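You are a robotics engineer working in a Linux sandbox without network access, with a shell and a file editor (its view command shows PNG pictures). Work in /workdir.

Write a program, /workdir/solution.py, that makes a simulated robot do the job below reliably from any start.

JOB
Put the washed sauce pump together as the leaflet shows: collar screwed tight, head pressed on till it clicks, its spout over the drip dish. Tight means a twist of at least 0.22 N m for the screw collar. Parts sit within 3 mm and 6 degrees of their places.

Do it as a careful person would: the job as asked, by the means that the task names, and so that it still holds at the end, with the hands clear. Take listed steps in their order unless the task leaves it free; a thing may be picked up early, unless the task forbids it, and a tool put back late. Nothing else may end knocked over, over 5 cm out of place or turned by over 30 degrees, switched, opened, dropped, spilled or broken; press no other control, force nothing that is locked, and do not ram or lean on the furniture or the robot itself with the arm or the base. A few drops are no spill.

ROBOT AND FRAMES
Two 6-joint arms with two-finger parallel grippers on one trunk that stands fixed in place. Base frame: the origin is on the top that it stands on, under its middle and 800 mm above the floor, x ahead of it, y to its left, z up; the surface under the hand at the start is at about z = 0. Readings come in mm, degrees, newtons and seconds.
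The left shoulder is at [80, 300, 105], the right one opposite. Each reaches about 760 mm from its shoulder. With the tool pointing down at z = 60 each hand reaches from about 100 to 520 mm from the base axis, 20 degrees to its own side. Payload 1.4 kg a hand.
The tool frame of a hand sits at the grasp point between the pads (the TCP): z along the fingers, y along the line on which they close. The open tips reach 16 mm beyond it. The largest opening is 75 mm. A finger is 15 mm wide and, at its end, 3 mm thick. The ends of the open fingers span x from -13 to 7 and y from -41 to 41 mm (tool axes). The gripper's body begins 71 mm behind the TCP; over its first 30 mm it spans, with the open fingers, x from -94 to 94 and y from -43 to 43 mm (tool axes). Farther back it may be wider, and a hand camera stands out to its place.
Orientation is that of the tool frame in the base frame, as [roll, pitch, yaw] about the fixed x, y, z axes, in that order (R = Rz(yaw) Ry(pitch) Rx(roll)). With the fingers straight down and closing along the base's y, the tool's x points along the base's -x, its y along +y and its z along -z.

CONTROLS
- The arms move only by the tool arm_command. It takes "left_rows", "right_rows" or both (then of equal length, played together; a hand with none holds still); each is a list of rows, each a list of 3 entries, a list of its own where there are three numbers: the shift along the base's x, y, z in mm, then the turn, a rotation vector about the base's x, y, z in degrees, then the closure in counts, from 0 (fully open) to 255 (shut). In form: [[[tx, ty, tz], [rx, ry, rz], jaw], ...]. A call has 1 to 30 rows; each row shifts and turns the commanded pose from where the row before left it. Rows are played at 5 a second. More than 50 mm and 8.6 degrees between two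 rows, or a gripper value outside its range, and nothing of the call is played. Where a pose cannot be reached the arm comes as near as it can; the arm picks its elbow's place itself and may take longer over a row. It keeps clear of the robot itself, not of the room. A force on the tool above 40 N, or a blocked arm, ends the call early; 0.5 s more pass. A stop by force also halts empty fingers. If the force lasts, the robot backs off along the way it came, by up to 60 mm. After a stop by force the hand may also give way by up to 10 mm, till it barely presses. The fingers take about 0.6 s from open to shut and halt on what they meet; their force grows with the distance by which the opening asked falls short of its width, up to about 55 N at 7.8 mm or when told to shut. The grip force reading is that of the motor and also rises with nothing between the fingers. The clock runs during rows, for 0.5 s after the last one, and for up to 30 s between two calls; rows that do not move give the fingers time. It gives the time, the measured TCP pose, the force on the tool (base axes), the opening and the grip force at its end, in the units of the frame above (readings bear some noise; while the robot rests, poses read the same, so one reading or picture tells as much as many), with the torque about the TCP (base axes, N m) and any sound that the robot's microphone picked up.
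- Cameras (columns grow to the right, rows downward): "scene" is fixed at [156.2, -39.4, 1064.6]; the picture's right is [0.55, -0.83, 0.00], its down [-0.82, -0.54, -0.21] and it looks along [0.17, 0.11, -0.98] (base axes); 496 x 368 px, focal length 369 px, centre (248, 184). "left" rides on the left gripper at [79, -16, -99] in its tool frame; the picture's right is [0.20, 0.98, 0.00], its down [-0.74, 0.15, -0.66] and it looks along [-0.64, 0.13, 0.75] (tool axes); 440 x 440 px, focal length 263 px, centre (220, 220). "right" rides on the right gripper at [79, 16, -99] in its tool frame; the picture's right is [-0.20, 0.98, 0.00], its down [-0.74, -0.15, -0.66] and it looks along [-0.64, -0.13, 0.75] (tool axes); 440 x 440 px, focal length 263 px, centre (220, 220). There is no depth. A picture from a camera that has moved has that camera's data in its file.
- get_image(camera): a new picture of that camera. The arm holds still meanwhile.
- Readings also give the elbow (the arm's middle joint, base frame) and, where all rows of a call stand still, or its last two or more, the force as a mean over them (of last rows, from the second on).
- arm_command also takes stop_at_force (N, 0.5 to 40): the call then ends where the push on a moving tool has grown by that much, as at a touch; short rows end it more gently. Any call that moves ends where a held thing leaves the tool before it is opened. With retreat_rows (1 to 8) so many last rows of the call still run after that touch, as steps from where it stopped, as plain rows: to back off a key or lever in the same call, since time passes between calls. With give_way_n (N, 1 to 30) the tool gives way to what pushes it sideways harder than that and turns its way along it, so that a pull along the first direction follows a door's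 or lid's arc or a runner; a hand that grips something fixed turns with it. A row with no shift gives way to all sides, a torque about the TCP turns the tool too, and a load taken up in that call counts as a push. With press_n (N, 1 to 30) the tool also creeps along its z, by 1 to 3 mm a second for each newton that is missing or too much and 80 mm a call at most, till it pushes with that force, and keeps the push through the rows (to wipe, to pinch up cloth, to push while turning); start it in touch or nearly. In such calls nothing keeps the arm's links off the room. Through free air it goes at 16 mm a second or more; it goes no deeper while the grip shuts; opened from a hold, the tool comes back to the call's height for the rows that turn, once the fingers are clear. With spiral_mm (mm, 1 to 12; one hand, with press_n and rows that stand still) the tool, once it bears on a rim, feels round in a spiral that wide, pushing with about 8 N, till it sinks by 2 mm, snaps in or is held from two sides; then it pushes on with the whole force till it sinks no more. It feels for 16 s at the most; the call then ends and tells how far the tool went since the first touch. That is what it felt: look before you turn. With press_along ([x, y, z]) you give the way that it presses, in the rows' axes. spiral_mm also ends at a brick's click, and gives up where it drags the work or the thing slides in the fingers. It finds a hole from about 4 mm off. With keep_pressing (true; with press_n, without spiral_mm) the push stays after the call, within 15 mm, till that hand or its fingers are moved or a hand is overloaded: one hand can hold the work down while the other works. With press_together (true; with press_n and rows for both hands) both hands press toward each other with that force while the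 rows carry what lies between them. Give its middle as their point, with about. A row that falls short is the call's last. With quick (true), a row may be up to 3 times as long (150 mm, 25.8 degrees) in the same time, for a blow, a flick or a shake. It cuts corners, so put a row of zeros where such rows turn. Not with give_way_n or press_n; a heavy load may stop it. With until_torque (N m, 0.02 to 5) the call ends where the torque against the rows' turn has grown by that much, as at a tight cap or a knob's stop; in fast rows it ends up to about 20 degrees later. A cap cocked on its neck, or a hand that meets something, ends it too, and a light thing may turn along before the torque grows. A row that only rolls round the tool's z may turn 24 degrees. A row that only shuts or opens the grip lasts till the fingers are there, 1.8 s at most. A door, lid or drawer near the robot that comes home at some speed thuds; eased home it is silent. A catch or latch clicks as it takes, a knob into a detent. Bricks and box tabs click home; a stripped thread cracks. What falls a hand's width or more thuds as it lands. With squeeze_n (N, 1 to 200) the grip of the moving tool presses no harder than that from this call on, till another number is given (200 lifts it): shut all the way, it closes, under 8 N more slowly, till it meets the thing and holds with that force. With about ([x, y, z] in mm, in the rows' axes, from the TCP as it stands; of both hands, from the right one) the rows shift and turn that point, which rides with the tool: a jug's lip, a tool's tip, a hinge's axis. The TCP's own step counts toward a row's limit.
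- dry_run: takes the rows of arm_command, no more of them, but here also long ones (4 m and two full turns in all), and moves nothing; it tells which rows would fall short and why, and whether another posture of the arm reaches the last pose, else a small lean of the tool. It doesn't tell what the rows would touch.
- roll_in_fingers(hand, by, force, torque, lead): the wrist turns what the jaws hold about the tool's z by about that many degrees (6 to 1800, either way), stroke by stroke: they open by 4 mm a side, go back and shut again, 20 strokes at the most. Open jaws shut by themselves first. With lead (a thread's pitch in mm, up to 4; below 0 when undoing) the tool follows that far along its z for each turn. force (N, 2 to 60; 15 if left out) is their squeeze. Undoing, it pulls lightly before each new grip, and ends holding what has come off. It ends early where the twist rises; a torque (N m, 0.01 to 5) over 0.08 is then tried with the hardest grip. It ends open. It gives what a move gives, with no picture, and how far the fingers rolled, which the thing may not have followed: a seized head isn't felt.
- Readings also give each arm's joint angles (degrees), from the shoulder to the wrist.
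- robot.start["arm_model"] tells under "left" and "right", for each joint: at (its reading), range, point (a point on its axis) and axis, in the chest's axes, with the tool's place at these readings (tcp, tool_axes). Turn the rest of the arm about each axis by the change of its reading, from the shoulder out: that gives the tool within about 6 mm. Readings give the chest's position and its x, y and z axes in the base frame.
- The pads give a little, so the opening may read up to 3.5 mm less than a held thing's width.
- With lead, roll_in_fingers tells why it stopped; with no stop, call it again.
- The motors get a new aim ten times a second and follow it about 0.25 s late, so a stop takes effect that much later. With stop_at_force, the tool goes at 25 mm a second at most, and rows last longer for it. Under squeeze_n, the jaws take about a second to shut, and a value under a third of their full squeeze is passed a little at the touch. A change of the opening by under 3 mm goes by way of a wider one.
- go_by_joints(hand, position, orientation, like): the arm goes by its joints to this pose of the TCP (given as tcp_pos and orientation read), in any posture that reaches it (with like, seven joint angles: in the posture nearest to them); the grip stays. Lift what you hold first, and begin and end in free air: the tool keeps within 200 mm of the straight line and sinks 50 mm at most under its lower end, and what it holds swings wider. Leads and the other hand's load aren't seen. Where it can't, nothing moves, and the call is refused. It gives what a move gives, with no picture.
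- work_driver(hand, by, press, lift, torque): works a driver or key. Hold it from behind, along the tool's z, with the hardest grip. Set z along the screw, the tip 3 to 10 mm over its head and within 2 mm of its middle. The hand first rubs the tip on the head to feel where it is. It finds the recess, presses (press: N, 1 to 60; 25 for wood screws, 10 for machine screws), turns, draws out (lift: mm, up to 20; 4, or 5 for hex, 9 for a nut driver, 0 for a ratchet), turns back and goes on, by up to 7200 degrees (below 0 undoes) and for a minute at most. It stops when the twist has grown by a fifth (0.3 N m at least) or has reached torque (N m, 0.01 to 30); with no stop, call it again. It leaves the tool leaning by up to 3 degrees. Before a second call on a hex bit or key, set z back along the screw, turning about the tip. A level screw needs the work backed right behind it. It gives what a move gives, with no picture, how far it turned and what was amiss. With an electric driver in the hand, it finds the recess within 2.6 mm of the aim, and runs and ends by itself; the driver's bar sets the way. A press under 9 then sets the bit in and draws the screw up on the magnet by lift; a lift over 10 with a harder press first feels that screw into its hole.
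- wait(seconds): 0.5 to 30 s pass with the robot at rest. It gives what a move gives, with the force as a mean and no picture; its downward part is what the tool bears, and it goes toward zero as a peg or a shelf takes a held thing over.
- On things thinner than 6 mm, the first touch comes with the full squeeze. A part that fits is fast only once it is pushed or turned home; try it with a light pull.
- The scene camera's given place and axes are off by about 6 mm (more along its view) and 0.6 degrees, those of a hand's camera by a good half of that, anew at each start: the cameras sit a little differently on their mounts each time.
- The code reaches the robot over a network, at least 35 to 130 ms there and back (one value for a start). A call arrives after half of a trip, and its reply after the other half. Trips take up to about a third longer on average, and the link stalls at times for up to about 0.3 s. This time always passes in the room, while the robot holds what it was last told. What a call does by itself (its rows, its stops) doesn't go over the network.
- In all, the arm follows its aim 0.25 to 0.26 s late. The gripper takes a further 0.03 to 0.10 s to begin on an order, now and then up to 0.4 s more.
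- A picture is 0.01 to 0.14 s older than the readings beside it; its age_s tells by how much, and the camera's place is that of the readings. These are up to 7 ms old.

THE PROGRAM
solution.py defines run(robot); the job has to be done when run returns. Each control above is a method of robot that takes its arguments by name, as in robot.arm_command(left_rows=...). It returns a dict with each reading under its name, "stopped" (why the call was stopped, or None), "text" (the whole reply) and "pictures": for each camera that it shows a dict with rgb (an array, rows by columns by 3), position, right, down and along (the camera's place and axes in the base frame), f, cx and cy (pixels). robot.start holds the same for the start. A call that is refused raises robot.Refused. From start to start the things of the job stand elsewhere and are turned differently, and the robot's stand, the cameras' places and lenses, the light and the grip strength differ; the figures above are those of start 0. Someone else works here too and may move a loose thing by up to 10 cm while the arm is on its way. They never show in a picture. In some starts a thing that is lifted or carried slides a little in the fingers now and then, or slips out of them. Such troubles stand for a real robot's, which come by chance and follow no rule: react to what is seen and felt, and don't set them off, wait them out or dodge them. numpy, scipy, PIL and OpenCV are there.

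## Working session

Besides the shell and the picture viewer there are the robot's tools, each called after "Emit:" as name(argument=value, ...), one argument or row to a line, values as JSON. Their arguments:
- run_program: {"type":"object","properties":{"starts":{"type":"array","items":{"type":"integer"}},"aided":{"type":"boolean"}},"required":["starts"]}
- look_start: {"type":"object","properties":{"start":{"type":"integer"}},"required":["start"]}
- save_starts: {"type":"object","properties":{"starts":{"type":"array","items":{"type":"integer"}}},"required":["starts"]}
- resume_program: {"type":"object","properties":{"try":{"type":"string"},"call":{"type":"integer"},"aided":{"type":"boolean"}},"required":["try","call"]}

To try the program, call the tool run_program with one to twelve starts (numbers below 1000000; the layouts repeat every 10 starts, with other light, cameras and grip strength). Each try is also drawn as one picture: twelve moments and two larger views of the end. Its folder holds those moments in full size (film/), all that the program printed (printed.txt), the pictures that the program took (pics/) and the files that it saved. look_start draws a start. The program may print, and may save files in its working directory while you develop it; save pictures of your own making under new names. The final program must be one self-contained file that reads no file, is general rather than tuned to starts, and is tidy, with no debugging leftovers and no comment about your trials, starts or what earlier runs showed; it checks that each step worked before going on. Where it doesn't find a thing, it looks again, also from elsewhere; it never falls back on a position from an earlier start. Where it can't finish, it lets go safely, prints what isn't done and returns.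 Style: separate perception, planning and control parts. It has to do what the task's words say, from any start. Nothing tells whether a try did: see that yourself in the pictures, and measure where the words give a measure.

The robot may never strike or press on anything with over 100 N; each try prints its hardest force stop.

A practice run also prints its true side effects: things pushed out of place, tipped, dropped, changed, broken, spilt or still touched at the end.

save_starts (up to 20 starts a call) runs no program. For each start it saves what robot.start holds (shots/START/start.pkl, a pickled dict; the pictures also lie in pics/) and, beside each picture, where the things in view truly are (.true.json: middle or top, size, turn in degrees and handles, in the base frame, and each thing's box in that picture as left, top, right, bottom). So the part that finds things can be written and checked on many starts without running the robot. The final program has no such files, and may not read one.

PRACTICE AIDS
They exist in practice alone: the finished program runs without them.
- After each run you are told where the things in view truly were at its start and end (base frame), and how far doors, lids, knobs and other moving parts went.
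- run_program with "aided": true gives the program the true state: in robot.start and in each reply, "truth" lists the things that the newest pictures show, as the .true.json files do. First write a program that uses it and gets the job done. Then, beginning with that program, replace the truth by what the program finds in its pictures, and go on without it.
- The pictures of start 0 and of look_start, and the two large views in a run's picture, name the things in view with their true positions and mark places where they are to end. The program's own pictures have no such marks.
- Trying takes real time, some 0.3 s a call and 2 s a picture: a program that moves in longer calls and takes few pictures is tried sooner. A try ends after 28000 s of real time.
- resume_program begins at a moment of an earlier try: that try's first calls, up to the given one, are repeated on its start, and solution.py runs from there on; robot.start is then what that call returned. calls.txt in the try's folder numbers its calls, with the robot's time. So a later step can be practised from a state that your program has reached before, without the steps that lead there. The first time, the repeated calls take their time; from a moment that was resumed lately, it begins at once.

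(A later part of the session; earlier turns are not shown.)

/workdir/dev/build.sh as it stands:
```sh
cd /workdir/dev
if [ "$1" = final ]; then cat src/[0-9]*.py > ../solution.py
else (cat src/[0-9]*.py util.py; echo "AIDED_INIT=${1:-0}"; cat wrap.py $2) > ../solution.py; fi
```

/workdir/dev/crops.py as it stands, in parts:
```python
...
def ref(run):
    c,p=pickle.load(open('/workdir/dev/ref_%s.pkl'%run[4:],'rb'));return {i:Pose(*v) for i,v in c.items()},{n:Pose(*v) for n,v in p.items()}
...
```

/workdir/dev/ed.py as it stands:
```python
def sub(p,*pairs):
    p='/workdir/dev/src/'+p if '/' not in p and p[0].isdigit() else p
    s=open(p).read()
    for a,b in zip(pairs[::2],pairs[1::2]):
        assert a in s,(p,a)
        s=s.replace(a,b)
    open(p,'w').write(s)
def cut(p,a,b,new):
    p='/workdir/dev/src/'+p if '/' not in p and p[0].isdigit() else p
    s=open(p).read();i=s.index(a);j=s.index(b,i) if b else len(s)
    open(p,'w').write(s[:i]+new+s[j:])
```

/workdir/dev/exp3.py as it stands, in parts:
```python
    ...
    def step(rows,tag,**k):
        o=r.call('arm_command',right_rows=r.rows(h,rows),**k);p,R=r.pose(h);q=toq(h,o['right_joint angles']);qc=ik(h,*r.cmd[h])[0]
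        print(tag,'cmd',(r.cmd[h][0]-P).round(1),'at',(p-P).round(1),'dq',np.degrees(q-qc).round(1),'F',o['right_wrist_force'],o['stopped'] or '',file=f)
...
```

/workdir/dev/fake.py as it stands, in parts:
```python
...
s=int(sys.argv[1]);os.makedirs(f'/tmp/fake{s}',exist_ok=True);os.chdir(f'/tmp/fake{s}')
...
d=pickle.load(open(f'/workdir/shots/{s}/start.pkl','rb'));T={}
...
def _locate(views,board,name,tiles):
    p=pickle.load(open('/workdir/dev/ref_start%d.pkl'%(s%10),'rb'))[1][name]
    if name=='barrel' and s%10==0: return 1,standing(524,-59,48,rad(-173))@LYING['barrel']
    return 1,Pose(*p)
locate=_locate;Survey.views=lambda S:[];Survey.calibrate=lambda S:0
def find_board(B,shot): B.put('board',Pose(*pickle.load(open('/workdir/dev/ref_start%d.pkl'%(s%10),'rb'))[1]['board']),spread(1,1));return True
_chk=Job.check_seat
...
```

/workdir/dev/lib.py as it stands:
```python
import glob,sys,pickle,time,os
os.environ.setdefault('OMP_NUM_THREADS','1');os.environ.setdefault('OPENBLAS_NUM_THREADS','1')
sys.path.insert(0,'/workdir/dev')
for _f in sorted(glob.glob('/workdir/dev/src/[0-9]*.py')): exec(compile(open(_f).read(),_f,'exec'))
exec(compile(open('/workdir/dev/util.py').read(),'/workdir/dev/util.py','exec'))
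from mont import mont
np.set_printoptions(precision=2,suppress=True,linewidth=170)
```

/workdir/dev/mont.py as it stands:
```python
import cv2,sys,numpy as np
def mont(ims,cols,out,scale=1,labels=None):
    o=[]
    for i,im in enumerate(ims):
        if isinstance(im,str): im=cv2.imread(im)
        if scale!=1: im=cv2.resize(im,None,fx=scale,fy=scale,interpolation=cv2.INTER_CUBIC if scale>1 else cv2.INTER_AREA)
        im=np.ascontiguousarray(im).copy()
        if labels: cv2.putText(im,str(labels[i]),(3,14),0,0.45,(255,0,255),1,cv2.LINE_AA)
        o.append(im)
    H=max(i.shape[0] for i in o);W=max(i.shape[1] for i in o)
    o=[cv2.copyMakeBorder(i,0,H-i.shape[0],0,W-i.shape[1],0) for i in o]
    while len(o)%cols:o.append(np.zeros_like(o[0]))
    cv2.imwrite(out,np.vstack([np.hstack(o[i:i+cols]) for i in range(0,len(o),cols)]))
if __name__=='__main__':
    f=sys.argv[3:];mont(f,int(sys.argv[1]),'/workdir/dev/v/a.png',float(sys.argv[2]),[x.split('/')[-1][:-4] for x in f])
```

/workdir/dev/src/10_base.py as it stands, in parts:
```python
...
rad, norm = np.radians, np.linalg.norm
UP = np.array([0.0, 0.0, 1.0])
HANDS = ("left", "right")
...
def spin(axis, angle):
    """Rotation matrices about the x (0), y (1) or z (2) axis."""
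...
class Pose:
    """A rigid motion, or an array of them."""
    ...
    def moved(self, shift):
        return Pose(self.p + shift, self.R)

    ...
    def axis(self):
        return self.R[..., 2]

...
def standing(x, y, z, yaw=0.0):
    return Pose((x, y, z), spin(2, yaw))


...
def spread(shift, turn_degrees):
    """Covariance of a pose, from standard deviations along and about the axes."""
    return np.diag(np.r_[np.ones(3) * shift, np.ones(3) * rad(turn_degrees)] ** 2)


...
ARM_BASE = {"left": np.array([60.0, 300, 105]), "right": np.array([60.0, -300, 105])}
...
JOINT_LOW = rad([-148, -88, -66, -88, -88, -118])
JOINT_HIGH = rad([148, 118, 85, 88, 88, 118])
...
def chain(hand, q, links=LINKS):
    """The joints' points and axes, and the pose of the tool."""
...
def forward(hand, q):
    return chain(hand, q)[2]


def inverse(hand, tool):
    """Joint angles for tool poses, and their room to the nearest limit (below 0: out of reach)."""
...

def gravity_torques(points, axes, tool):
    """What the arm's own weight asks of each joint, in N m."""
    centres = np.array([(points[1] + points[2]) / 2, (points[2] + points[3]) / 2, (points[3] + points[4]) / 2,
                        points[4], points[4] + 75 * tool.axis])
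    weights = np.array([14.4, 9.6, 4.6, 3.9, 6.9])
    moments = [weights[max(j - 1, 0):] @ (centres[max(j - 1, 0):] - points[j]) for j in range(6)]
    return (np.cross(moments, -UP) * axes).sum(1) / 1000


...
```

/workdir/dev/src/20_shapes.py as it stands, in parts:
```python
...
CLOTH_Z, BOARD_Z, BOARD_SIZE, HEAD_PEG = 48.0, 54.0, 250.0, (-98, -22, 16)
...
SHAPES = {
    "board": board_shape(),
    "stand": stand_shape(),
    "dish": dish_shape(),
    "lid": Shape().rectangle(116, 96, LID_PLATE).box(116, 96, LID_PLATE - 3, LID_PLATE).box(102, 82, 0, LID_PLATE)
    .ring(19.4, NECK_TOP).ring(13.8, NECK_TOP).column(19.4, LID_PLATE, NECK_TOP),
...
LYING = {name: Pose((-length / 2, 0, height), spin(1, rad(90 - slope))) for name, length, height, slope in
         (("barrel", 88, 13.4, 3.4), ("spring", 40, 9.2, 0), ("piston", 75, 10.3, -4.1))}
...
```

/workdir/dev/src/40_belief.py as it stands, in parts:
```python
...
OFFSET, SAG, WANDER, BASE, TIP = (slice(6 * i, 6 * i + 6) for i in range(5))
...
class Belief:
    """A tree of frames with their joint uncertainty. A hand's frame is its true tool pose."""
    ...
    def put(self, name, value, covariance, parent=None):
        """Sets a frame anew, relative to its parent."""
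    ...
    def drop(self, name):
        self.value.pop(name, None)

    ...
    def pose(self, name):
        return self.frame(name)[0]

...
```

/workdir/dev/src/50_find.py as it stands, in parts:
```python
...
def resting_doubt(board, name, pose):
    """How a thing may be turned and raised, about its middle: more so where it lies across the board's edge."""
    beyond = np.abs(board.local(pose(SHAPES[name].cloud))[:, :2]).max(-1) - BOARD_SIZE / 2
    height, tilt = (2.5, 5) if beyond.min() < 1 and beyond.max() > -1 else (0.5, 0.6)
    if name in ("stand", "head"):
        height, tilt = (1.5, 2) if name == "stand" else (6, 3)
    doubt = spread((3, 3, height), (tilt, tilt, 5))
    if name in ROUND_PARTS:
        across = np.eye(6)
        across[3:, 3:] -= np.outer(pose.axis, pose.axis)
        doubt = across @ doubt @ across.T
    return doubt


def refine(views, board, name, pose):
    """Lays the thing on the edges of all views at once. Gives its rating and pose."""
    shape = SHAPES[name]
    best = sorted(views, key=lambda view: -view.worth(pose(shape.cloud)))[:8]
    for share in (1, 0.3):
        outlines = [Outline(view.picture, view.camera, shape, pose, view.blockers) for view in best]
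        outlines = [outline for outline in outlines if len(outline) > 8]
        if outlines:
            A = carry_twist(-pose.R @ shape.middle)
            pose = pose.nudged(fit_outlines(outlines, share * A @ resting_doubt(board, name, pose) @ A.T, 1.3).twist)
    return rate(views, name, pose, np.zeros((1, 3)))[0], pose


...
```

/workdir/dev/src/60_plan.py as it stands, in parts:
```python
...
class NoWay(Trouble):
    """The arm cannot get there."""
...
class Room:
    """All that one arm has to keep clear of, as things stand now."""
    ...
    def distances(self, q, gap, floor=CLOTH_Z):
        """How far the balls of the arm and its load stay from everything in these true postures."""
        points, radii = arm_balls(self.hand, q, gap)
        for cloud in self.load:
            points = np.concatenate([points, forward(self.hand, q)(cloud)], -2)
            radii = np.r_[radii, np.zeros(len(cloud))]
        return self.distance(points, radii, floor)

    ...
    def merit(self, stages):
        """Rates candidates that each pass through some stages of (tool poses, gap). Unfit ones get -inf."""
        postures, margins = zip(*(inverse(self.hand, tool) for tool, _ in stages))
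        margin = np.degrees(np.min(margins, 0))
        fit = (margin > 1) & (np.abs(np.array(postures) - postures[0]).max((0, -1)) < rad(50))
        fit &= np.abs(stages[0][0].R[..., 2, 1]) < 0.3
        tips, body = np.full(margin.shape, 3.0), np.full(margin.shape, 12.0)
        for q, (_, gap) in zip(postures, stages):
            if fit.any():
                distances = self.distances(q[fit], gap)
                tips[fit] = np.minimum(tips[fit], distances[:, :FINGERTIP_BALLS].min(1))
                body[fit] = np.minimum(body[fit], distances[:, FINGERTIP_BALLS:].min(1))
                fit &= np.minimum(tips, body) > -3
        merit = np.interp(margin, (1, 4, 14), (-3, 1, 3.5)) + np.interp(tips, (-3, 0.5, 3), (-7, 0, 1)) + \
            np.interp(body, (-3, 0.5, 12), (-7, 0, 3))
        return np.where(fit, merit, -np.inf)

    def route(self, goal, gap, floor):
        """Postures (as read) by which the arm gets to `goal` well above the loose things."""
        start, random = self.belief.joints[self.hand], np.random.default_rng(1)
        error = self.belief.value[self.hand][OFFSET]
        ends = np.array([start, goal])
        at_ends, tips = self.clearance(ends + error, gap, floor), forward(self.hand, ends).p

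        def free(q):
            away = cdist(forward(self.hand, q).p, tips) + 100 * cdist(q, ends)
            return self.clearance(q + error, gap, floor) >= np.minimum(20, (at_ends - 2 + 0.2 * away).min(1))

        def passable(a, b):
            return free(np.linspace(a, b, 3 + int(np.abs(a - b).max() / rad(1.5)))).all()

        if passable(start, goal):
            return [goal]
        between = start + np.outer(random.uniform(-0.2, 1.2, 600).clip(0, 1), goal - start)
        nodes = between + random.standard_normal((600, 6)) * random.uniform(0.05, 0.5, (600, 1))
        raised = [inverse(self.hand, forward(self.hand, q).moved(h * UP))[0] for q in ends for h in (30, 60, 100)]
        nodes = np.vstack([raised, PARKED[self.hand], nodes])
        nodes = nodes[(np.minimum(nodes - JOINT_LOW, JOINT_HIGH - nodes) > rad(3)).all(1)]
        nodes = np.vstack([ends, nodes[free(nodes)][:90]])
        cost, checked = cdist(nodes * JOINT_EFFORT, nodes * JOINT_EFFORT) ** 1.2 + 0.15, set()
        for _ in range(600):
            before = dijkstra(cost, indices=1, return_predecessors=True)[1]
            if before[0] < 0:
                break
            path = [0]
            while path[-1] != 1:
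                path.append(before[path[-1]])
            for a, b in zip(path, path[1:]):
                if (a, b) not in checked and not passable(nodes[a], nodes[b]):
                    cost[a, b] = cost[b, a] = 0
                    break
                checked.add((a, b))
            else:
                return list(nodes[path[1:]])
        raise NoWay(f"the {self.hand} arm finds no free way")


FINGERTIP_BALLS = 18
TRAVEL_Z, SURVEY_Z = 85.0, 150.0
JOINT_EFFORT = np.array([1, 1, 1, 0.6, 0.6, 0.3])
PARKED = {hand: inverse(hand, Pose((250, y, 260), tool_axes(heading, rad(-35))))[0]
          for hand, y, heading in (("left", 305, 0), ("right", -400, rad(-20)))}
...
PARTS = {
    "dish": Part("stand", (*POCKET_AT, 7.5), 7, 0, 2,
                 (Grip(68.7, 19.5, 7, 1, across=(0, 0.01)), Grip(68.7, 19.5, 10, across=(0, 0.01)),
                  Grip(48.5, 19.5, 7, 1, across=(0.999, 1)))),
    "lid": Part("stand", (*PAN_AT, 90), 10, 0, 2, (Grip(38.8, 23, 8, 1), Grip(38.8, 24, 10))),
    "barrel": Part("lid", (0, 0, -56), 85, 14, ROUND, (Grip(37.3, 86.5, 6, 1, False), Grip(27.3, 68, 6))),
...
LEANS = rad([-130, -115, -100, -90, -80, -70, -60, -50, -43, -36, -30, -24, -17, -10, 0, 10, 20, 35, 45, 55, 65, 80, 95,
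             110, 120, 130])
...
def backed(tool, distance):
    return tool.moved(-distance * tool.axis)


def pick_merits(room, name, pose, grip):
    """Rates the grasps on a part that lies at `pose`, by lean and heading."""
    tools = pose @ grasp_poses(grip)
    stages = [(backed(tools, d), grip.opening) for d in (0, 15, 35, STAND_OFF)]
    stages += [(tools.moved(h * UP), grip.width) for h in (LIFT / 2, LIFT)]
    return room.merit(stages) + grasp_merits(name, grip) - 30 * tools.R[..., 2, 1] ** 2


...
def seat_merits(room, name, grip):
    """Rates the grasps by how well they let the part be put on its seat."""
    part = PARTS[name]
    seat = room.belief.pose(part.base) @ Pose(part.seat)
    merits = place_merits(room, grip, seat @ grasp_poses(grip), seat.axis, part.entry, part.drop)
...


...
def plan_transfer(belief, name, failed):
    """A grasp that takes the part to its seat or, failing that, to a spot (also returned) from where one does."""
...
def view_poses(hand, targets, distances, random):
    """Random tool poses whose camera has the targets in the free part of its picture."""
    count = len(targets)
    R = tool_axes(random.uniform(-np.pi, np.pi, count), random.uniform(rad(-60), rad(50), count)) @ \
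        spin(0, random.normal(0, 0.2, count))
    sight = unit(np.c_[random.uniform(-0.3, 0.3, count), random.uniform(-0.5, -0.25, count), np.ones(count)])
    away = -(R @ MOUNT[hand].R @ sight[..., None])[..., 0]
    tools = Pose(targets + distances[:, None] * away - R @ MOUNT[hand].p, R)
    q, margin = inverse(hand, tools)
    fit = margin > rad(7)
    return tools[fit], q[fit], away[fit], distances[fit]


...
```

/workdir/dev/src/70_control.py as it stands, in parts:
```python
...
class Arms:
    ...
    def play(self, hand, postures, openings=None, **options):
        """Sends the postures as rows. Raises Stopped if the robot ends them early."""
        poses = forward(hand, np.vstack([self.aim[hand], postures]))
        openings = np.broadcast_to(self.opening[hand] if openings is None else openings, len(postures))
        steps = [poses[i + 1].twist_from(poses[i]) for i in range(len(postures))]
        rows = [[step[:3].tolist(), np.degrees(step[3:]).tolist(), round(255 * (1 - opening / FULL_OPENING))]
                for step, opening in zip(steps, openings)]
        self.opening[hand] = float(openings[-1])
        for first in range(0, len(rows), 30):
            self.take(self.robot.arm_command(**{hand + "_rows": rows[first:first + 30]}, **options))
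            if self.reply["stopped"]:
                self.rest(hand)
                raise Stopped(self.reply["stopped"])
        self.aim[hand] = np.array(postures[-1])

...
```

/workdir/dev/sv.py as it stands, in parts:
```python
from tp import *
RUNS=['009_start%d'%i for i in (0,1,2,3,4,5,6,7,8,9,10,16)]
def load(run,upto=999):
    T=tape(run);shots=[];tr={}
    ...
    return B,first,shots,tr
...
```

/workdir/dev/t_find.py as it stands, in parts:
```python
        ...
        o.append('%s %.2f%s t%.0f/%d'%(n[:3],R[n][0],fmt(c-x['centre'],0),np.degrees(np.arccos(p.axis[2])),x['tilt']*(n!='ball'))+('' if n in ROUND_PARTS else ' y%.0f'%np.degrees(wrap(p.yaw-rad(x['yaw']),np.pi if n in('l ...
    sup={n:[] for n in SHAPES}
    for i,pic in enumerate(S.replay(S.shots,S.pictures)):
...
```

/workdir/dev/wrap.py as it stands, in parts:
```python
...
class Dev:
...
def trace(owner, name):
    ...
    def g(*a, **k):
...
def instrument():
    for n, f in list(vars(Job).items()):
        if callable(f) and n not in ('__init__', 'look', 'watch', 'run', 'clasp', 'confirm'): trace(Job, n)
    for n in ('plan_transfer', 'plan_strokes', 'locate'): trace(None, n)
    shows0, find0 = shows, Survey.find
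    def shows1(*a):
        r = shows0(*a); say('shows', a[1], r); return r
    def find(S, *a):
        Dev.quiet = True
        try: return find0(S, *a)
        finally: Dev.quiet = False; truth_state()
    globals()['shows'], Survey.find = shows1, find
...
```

```bash
cd /workdir/dev; cat > pl.py <<'E'
from crops import *
def world(s,upto=None):
    B,first,shots,tr=load('009_start%d'%s,1);poses=ref('009_start%d'%s)[1]
    if s==0: poses['barrel']=standing(524,-59,48,rad(6))@LYING['barrel'] if 0 else LY0
    for n,p in poses.items(): B.put(n,p,spread(1,1))
    for h in HANDS: B.joints[h]=PARKED[h]
    for n in PARTS:
        if n==upto: break
        B.put(n,Pose(PARTS[n].seat),spread(1,1),PARTS[n].base)
        if n in('ball','spring'):B.drop(n)
    return B
LY0=standing(524,-59,48,rad(-173))@LYING['barrel']
E
cat > t.py <<'E'
from pl import *
B=world(8);g,spot=plan_transfer(B,'dish',[]);print(g.hand,g.merit,spot)
seat=B.pose('stand')@Pose(PARTS['dish'].seat)
for yaw in(0,np.pi):
  tool=backed(seat@Pose(R=spin(2,yaw))@g.tool,35);q,m=inverse('left',tool)
  if m<0: continue
  B.joints['left']=q;R=Room(B,'left');print(np.degrees(q),np.degrees(m));d=R.distances(q[None],75,TRAVEL_Z)[0];print(d.argmin(),len(d),d.min(),d[-9:])
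  qs=np.linspace(q,PARKED['left'],12);D=R.distances(qs,75,TRAVEL_Z);print(D.min(1),D.argmin(1))
  try: print(len(R.route(PARKED['left'],75,TRAVEL_Z)))
  except Trouble as e: print(e)
E
python3 t.py; python3 t_find.py 0 0 | head -1 | cut -c1-20; python3 mont.py 3 0.55 /tmp/f_start0_0[1-9].png
```

```text
Traceback (most recent call last):
  File "/workdir/dev/t.py", line 2, in <module>
    B=world(8);g,spot=plan_transfer(B,'dish',[]);print(g.hand,g.merit,spot)
                      ~~~~~~~~~~~~~^^^^^^^^^^^^^
  File "/workdir/dev/src/60_plan.py", line 321, in plan_transfer
    raise Trouble(f"neither hand can take the {name} to its place")
lib.Trouble: neither hand can take the dish to its place
Traceback (most recent call last):
  File "/workdir/dev/t_find.py", line 12, in <module>
    miss=S.find(['stand'],[t for t in tiles if t[1]<b[1]-150])+S.find(list(SOUGHT)[1:],tiles);S.conclude()
                                                                                              ^^^^^^^^^^
AttributeError: 'Survey' object has no attribute 'conclude'
```

View /workdir/dev/v/a.png

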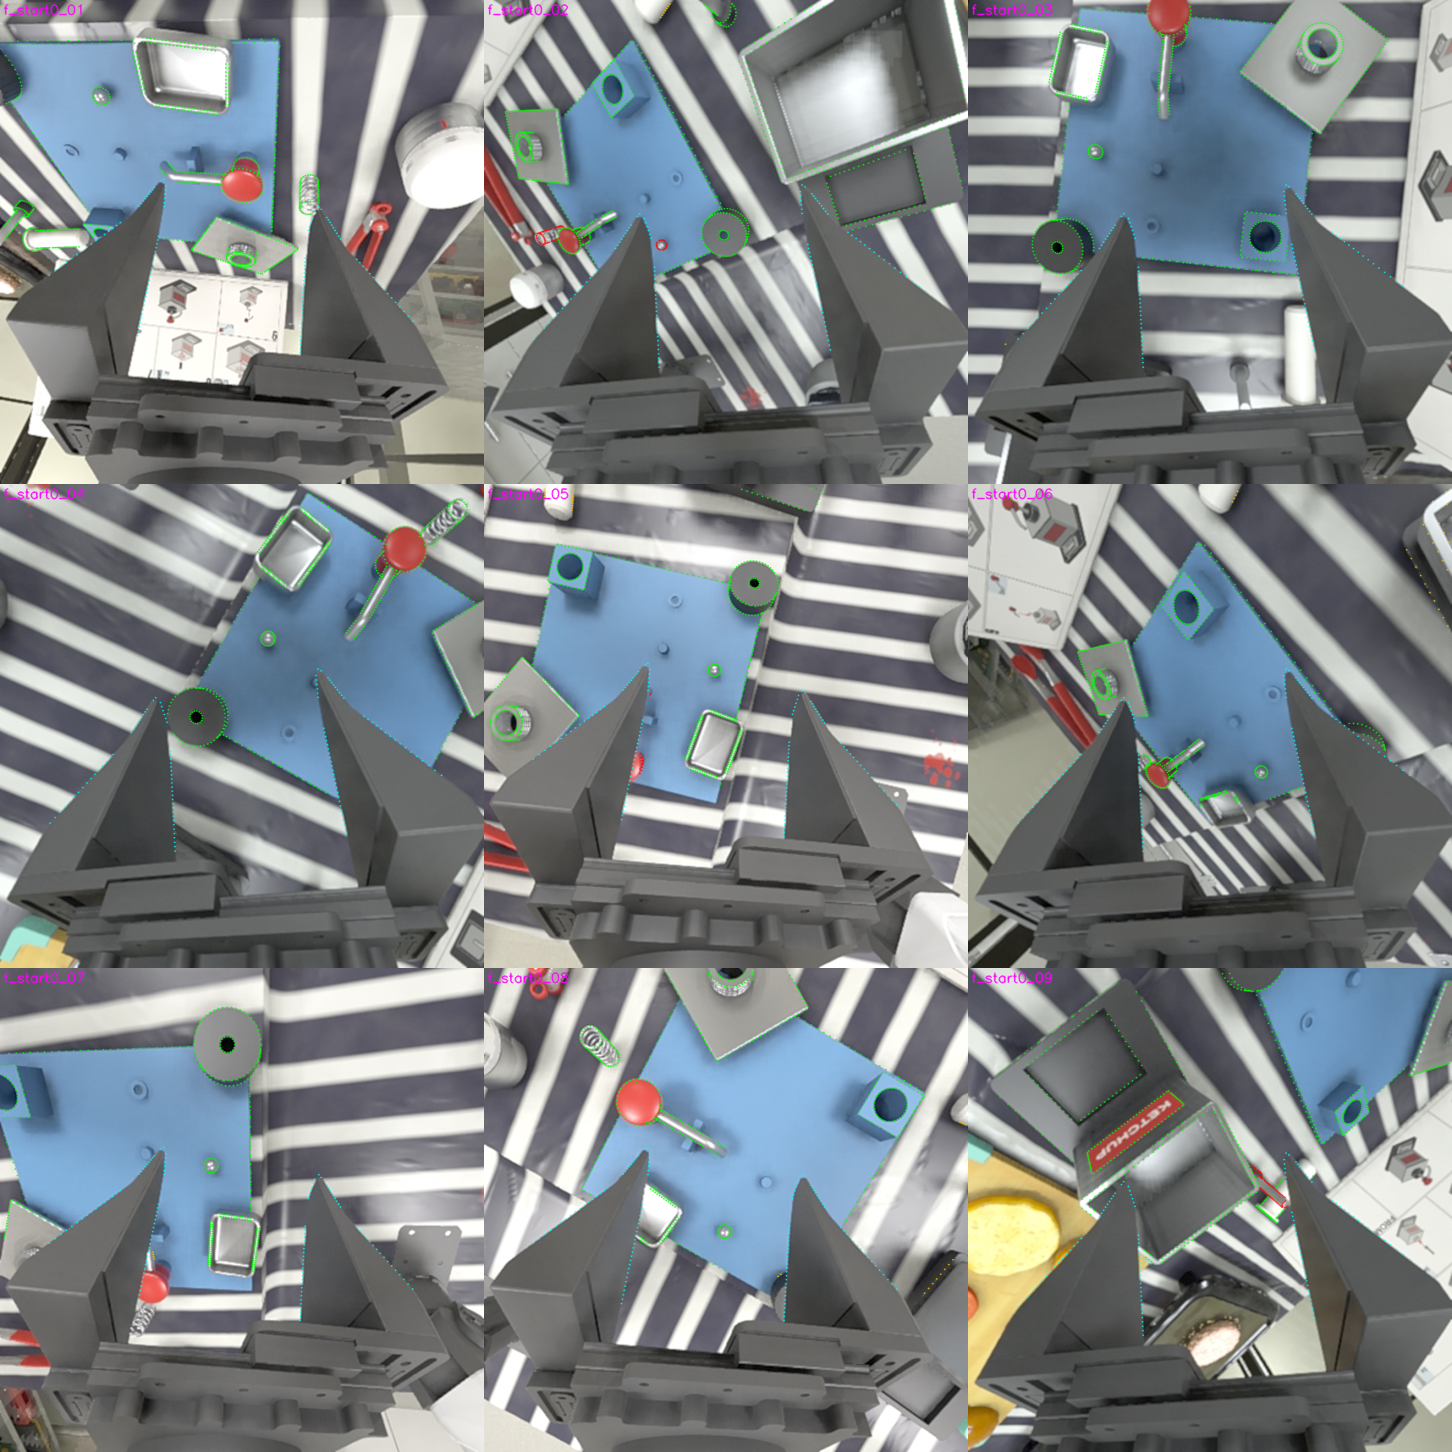

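```bash
cd /workdir/dev; sed -i 's/;S.conclude()//; s/^    sup={n:\[\] for n in SHAPES}/    pickle.dump({n:((G@B.pose(n)).p,(G@B.pose(n)).R) for n in B.things()},open("found_%s.pkl"%run[4:],"wb"));sup={n:[] for n in SHAPES}/' t_find.py;  python3 t_find.py 0 > /tmp/a0 2>&1 & python3 t_find.py 1 > /tmp/a1 2>&1; wait; cat /tmp/a0 /tmp/a1 | grep -v "^  " | cut -c1-135
cat > pl.py <<'E'
from crops import *
def world(s,upto='dish'):
    B=Belief(PARKED,Pose());poses={n:Pose(*v) for n,v in pickle.load(open('/workdir/dev/found_start%d.pkl'%s,'rb')).items()}
    for n,p in poses.items(): B.put(n,p,spread(1,1))
    return advance(B,upto)
def advance(B,upto):
    for n in PARTS:
        if n==upto: break
        B.put(n,Pose(PARTS[n].seat),spread(1,1),PARTS[n].base)
        if n in('ball','spring'):B.drop(n)
    return B
E
python3 t.py
```

```text
0 61s sta 1.03(-1 -1 0) t2/2 y0 lid 1.06(-0 -0 -0) t4/5 y-0 hea 1.12(0 -0 0) t1/1 y0 dis 1.23(-0 -0 -0) t0/0 y0 col 1.03(0 0 0) t11/12 
2 48s sta 0.82(-0 0 1) t3/3 y0 lid 1.12(-0 -0 0) t1/0 y0 hea 1.08(0 -1 1) t1/1 y-0 dis 1.21(-0 -1 0) t7/7 y0 col 1.07(-0 0 1) t1/0 bar 
4 49s sta 1.01(-2 1 1) t2/2 y-0 lid 1.12(-0 -1 0) t1/0 y0 hea 1.04(1 -0 6) t6/4 y1 dis 1.27(-0 1 0) t0/0 y-1 col 1.15(-0 1 0) t0/0 bar 
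6 46s sta 1.02(-1 -0 0) t0/0 y-0 lid 1.11(-0 -0 0) t0/0 y-0 hea 1.08(0 -0 1) t1/1 y-0 dis 1.04(-0 -0 0) t8/7 y0 col 1.13(0 0 1) t0/0 ba
8 44s sta 1.00(-1 -0 1) t0/0 y-0 lid 1.10(-0 0 0) t0/0 y0 hea 1.08(0 -0 1) t1/1 y-0 dis 1.28(-0 -0 0) t0/0 y0 col 1.02(-0 0 1) t0/0 bar
10 63s sta 1.04(-1 -0 0) t2/2 y0 lid 1.03(0 -0 0) t4/5 y-0 hea 1.12(0 -1 1) t1/1 y-0 dis 1.23(0 -0 1) t0/0 y0 col 1.01(0 0 1) t12/12 ba
1 48s sta 0.97(3 0 1) t2/2 y1 lid 1.08(-0 1 -1) t1/0 y0 hea 1.07(0 0 1) t1/1 y0 dis 1.21(0 -1 0) t0/0 y-0 col 1.03(1 -1 1) t1/0 bar 0.9
3 48s sta 0.92(-1 -1 -0) t0/0 y0 lid 1.06(0 -1 0) t5/5 y0 hea 1.08(0 -1 2) t1/1 y0 dis 1.21(0 -0 2) t1/0 y-0 col 1.15(-1 -0 1) t1/0 bar
5 47s sta 0.98(-0 0 -0) t4/3 y0 lid 1.12(-0 -1 -0) t1/0 y0 hea 1.06(0 -0 2) t3/3 y0 dis 1.20(1 -1 0) t0/0 y-0 col 1.02(0 0 1) t1/0 bar 
7 46s sta 1.04(-1 1 1) t2/2 y0 lid 1.13(0 -0 0) t0/0 y-0 hea 1.05(1 -1 1) t1/1 y-0 dis 1.25(1 -0 2) t7/7 y-0 col 1.12(0 0 2) t1/0 bar 1
9 43s sta 1.03(-1 0 1) t0/0 y-0 lid 1.12(-0 -0 1) t0/0 y-0 hea 1.09(1 -1 2) t1/1 y-0 dis 1.26(0 -1 2) t0/0 y-0 col 1.00(0 0 2) t2/0 bar
16 45s sta 0.92(-1 0 0) t0/0 y-0 lid 1.14(0 -0 0) t0/0 y-0 hea 1.10(1 -1 2) t1/1 y-0 dis 1.14(0 -1 2) t7/7 y0 col 1.10(0 0 2) t1/0 bar 
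left 9.435999490636293 None
[-77.83  42.17 -41.17  84.09  23.55 -78.56] 3.9138506036233824
47 54 1.4655366460211923 [42.63  4.79  1.47 35.32 86.64 87.4  33.89 80.89 51.28]
[ 1.47 -4.02  1.65 25.22 96.2  86.28 64.21 61.24 61.55 67.11 59.11 38.  ] [47  7  5  5 43 45 45 51 46 47 32 32]
the left arm finds no free way
```

```bash
cd /workdir/dev; python3 - <<'E'
from ed import *
cut('60_plan.py','    def route(self, goal, gap, floor):','FINGERTIP_BALLS =','''    def route(self, goal, gap, floor):
        """Postures (as read) by which the arm gets to `goal` above the loose things, with as much room as there is."""
        error = self.belief.value[self.hand][OFFSET]
        ends = np.array([self.belief.joints[self.hand], goal])
        at_ends, tips = self.distances(ends + error, gap, floor), forward(self.hand, ends).p
        for seed, (room, growth) in enumerate(((20, 0.2), (14, 0.1), (9, 0.04), (5, 0))):
            def free(q):
                away = cdist(forward(self.hand, q).p, tips) + 100 * cdist(q, ends)
                needed = np.minimum(room, (at_ends - 2 + growth * away[..., None]).min(1))
                return (self.distances(q + error, gap, floor) >= needed).all(1) & (wrist_reach(self.hand, q) > 50)

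            path = connect(ends, self.waypoints(ends, seed), free)
            if path:
                return path
        raise NoWay(f"the {self.hand} arm finds no free way")

    def waypoints(self, ends, seed):
        """Postures above and behind both ends, and random ones in between."""
        random, tools = np.random.default_rng(seed), forward(self.hand, ends)
        near = [inverse(self.hand, tools.moved(up * UP - back * tools.axis))[0]
                for up, back in ((30, 0), (60, 0), (100, 0), (20, 40), (60, 60))]
        between = ends[0] + np.outer(random.uniform(-0.2, 1.2, 600).clip(0, 1), ends[1] - ends[0])
        scatter = random.standard_normal((600, 6)) * random.uniform(0.05, 0.5, (600, 1))
        nodes = np.vstack([*near, PARKED[self.hand], between + scatter])
        return nodes[(np.minimum(nodes - JOINT_LOW, JOINT_HIGH - nodes) > rad(3)).all(1)]


def connect(ends, nodes, free):
    """The cheapest chain of straight, free joint moves from one end to the other; None if there is none."""
    def passable(a, b):
        return free(np.linspace(a, b, 3 + int(np.abs(a - b).max() / rad(1.5)))).all()

    if passable(*ends):
        return [ends[1]]
    nodes = np.vstack([ends, nodes[free(nodes)][:90]])
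    cost, checked = cdist(nodes * JOINT_EFFORT, nodes * JOINT_EFFORT) ** 1.2 + 0.15, set()
    for _ in range(300):
        before = dijkstra(cost, indices=1, return_predecessors=True)[1]
        if before[0] < 0:
            break
        path = [0]
        while path[-1] != 1:
            path.append(before[path[-1]])
        for a, b in zip(path, path[1:]):
            if (a, b) not in checked and not passable(nodes[a], nodes[b]):
                cost[a, b] = cost[b, a] = 0
                break
            checked.add((a, b))
        else:
            return list(nodes[path[1:]])
    return None


''')
sub('10_base.py','def gravity_torques(','''def wrist_reach(hand, q):
    """How far the wrist stands out from the arm's upright axis. Near 0, a small move may swing the whole arm."""
    wrist = chain(hand, q)[0][..., 4, :] - ARM_BASE[hand]
    return wrist[..., 0] * np.cos(q[..., 0]) + wrist[..., 1] * np.sin(q[..., 0])


def gravity_torques(''')
sub('60_plan.py','''    fit = margin > rad(7)
''','''    fit = (margin > rad(7)) & (wrist_reach(hand, q) > 70)
''','''        fit &= np.abs(stages[0][0].R[..., 2, 1]) < 0.3
''','''        fit &= (np.abs(stages[0][0].R[..., 2, 1]) < 0.3) & (wrist_reach(self.hand, np.array(postures)).min(0) > 55)
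''')
sub('50_find.py','''        height, tilt = (1.5, 2) if name == "stand" else (6, 3)
''','''        height, tilt = max(height, 1.5), max(tilt, 2.5)
''','''    shape = SHAPES[name]
    best = sorted''','''    shape = SHAPES[name]
    if name == "head" and norm((pose.p - board(HEAD_PEG))[:2]) < 9:
        pose = Pose(board(HEAD_PEG), pose.R)
    best = sorted''')
sub('fake.py',"p=pickle.load(open('/workdir/dev/ref_start%d.pkl'%(s%10),'rb'))[1][name]","p=pickle.load(open('/workdir/dev/found_start%d.pkl'%(s%10),'rb'))[name]","    if name=='barrel' and s%10==0: return 1,standing(524,-59,48,rad(-173))@LYING['barrel']\n","","pickle.load(open('/workdir/dev/ref_start%d.pkl'%(s%10),'rb'))[1]['board']","pickle.load(open('/workdir/dev/found_start%d.pkl'%(s%10),'rb'))['board']","locate=_locate;","locate=_locate;shows=lambda *a:None;")
E
python3 t.py | tail -1; python3 t_find.py 0 4 5 3| grep -v "^  " | cut -c1-100
cat > t.py <<'E'
from pl import *
B=world(0,'barrel');print(B.pose('barrel').p,B.pose('barrel').axis)
for h in HANDS:
  R=Room(B,h,['barrel'],other_arm=False)
  for g in PARTS['barrel'].grips:
    m=pick_merits(R,'barrel',B.pose('barrel'),g);s=seat_merits(R,'barrel',g)
    print(h,g.width,'pick',{int(np.degrees(l)):round(float(v),1) for l,v in zip(LEANS,m.max(1)) if np.isfinite(v)},'\n    seat',{int(np.degrees(l)):round(float(v),1) for l,v in zip(LEANS,s.max(1)) if np.isfinite(v)})
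E
python3 t.py
```

```text
3
4 51s sta 1.01(-2 1 1) t2/2 y-0 lid 1.12(-0 -1 0) t1/0 y0 hea 1.04(1 1 1) t3/4 y1 dis 1.27(-0 1 0) t
5 48s sta 0.98(-0 0 -0) t4/3 y0 lid 1.12(-0 -1 -0) t1/0 y0 hea 1.06(0 -0 2) t3/3 y0 dis 1.20(1 -1 0)
3 49s sta 0.92(-1 -1 -0) t0/0 y0 lid 1.06(0 -1 0) t5/5 y0 hea 1.08(0 -1 2) t1/1 y0 dis 1.21(0 -0 2) 
[520.32 -16.36  61.55] [ 0.1  -0.99  0.06]
left 37.3 pick {} 
    seat {-100: 5.5, -90: 6.4, -80: 7.5, -70: 7.5, -59: 7.3, -50: 5.2}
left 27.3 pick {} 
    seat {}
right 37.3 pick {-90: -3.4, -80: 2.9, -70: 3.8, -59: 3.6, -50: 2.3, 45: 0.7} 
    seat {-90: 6.2, -80: 7.5, -70: 7.5, -59: 7.3, -50: 7.2, -43: 7.1, -36: 7.2, -29: 6.4, -24: 2.0, 35: 3.4, 45: 5.4, 55: 6.8, 65: 4.3}
right 27.3 pick {-70: 0.5} 
    seat {}
```

```bash
cd /workdir/dev; python3 - <<'E'
from ed import *
sub('70_control.py','''        rows = [[step''','''        if any(norm(step[:3]) > 49.5 or norm(step[3:]) > rad(8.55) for step in steps):
            raise NoWay(f"the {hand} arm cannot move that way")
        rows = [[step''')
E
cat > fakeall.sh <<'E'
cd /workdir/dev; sh build.sh 0
for s in 0 2 4 6 8; do python3 fake.py $s; done > /tmp/a0 2>&1 & for s in 1 3 5 7 9; do python3 fake.py $s; done > /tmp/a1 2>&1; wait; cat /tmp/a0 /tmp/a1 | tr '\n' '|'; echo
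for s in 0 1 2 3 4 5 6 7 8 9; do echo $s $(grep -h "plan_transfer \[\|fit \|!!\|post_observer \[.*scene" /tmp/fake$s/trace.txt | cut -c9- | sed 's/-> plan_transfer//; s/,None//; s/[0-9.]*s$//; s/,(.*\]/ SPOT]/; s/fit //;s/left/L/;s/right/R/;s/ w[0-9]* b[0-9]*//; s/-> post_ob.*/NOOBS/;s/ lean/ /' | uniq); done
E
sh fakeall.sh
```

```text
0 t 651 pics 123 calls 342 cpu 26|2 t 642 pics 123 calls 343 cpu 26|4 t 631 pics 123 calls 342 cpu 23|6 t 645 pics 125 calls 354 cpu 24|8 t 649 pics 125 calls 353 cpu 27|1 t 660 pics 129 calls 358 cpu 34|3 t 661 pics 128 calls 358 cpu 29|5 t 682 pics 128 calls 358 cpu 29|7 t 665 pics 128 calls 357 cpu 26|9 t 674 pics 130 calls 368 cpu 29|
0 dish [L m13.8 -30] NOOBS lid [L m11.0 -43] barrel [R m11.3 -70] ball [R m13.7 -24] spring [L m14.5 -43] piston [R m14.9 -30] collar [R m13.6 -30] head [R m13.5 -50]
1 dish [L m16.8 -17 SPOT] [R m14.1 -30] NOOBS lid [L m14.5 -30] NOOBS barrel [R m14.8 -36] NOOBS ball [R m13.9 -24] NOOBS spring [L m15.4 -30] NOOBS piston [R m15.5 -30] collar [L m13.8 -30] NOOBS head [R m14.0 -50]
2 dish [L m14.0 -30] lid [L m13.7 -43] barrel [R m13.2 -50] ball [R m13.8 -24] spring [R m15.8 -24] piston [R m15.0 -36] collar [R m14.1 -30] head [R m12.6 -50]
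3 dish [L m17.0 -10 SPOT] [R m14.4 -30] lid [L m14.3 -30] barrel [R m14.3 -43] ball [R m14.1 -24] spring [R m15.4 -30] piston [L m14.7 -43] collar [R m14.3 -30] head [R m14.0 -50]
4 dish [L m14.4 -30] NOOBS lid [L m14.2 -36] barrel [R m14.3 -43] ball [L m12.9 -36] spring [R m15.6 -24] piston [L m14.7 -43] collar [R m14.1 -30] head [L m12.7 -50]
5 dish [L m15.1 -10 SPOT] [R m13.2 -24] lid [R m12.6 -36] barrel [R m14.8 -36] ball [R m13.3 -30] spring [L m12.7 -50] piston [R m15.5 -30] collar [R m14.1 -30] head [R m14.1 -36]
6 dish [R m10.6 -36] lid [R m14.5 -30] barrel [R m14.8 -36] ball [L m8.8 -43] spring [R m15.6 -24] piston [R m15.2 -36] collar [R m13.9 -30] head [R m15.2 -36]
7 dish [L m15.2 -24 SPOT] [L m14.4 -30] lid [R m14.2 -36] barrel [R m14.8 -36] ball [R m14.0 -24] spring [R m15.8 -24] piston [L m13.0 -60] collar [R m14.5 -30] head [R m12.8 -43]
8 dish [L m9.4 -24] NOOBS lid [L m14.5 -30] barrel [R m14.8 -36] ball [L m12.6 -36] spring [R m13.1 -50] piston [R m15.3 -30] collar [R m13.6 -36] head [R m15.2 -36]
9 dish [L m15.8 -10 SPOT] [R m12.8 -24] NOOBS lid [L m14.5 -30] NOOBS barrel [R m14.8 -36] ball [L m11.5 -30] spring [R m15.4 -30] piston [R m15.2 -30] collar [L m13.8 -36] NOOBS head [R m14.7 -36]
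```

```bash
cd /workdir/dev; python3 - <<'E'
from ed import *
sub('wrap.py',"for n in ('plan_transfer', 'plan_strokes', 'locate')","for n in ('plan_transfer', 'plan_strokes', 'locate', 'plan_view')")
E
sh build.sh 0; python3 fake.py 1; grep -A3 " post_observer" /tmp/fake1/trace.txt | grep -v "look\|^--" | cut -c1-140 | head -24;  sed -n '/^def plan_view/,/^def plan_survey/p' src/60_plan.py | head -3
```

```text
1 t 660 pics 129 calls 358 cpu 35
 67  136   post_observer dish@(-0.0 0.0 26.0)(0.0 -0.0)0 7 0
 67  136    plan_view left . . . .
 67  136     !! NoWay the left camera has no view of that
 67  136   -> post_observer [right,scene] dish@(-0.0 0.0 26.0)(0.0 -0.0)0 
 69  136   enter dish@(-0.0 0.0 26.0)(0.0 -0.0)0 7 0 [right,scene]
 90  170   post_observer lid@(-0.0 -0.0 29.0)(0.0 -0.0)-0 10 0
 90  170    plan_view right . . . .
 90  170     !! NoWay the right camera has no view of that
 90  170   -> post_observer [left,scene] lid@(-0.0 -0.0 29.0)(0.0 -0.0)-0 
 92  170   enter lid@(-0.0 -0.0 29.0)(0.0 -0.0)-0 10 0 [left,scene]
113  204   post_observer barrel@(0.0 -0.0 104.0)(-0.0 0.0)-0 85 14
113  204    plan_view left . . . .
113  204     !! NoWay the left camera has no view of that
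113  204   -> post_observer [right,scene] barrel@(0.0 -0.0 104.0)(-0.0 0.0)-0 
115  204   enter barrel@(0.0 -0.0 104.0)(-0.0 0.0)-0 85 14 [right,scene]
135  236   post_observer ball@(-0.0 0.0 103.0)(0.0 0.0)-0 84 85
135  236    plan_view left . . . .
135  236     !! NoWay the left camera has no view of that
135  236   -> post_observer [right,scene] ball@(-0.0 0.0 103.0)(0.0 0.0)-0 
137  236   align ball@(-0.0 0.0 103.0)(0.0 0.0)-0 92.00 [right,scene]
155  268   post_observer spring@(-0.0 0.0 87.0)(-0.0 -0.0)-0 68 53
155  268    plan_view right . . . .
155  268     !! NoWay the right camera has no view of that
155  268   -> post_observer [left,scene] spring@(-0.0 0.0 87.0)(-0.0 -0.0)-0 
def plan_view(belief, hand, target, prefer, keep_off=(), sees_past=()):
    """Readings at which the hand's camera sees `target`. `prefer` rates the directions to look from."""
    random, count = np.random.default_rng(2), 20000
```

```bash
cd /workdir; ls; ls dev dev/src runs | head -120; wc -l dev/src/*.py
```

```text
dev
pics
runs
shots
solution.py
start0
dev:
ba.py
build.sh
crops.py
data.py
ed.py
edge0.py
err.py
err2.py
exp1.py
exp2.py
exp3.py
exp4.py
exp5.py
exp6.py
exp_base.py
fake.py
fakeall.sh
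fing.py
found_start0.pkl
found_start1.pkl
found_start10.pkl
found_start16.pkl
found_start2.pkl
found_start3.pkl
found_start4.pkl
found_start5.pkl
found_start6.pkl
found_start7.pkl
found_start8.pkl
found_start9.pkl
k0.py
kin.py
lib.py
mk.sh
mont.py
ortho.py
pl.py
ref_start0.pkl
ref_start1.pkl
ref_start10.pkl
ref_start16.pkl
ref_start2.pkl
ref_start3.pkl
ref_start4.pkl
ref_start5.pkl
ref_start6.pkl
ref_start7.pkl
ref_start8.pkl
ref_start9.pkl
src
stiff.py
sv.py
t.py
t_cal.py
t_ekf.py
t_find.py
t_plan.py
t_ref.py
tab.py
tp.py
tune.py
tune2.py
util.py
v
wrap.py

dev/src:
10_base.py
20_shapes.py
30_picture.py
40_belief.py
50_find.py
60_plan.py
70_control.py
80_job.py

runs:
002_start1
003_start8
004_start15
004_start3
004_start8
005_start8
006_start15
006_start3
007_start1
007_start2
007_start3
007_start4
007_start5
007_start7
007_start8
007_start9
008_start8
009_start0
009_start1
009_start10
009_start16
009_start2
009_start3
009_start4
009_start5
009_start6
009_start7
009_start8
009_start9
  206 dev/src/10_base.py
  230 dev/src/20_shapes.py
  204 dev/src/30_picture.py
  201 dev/src/40_belief.py
  250 dev/src/50_find.py
  407 dev/src/60_plan.py
  138 dev/src/70_control.py
  427 dev/src/80_job.py
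 2063 total
```

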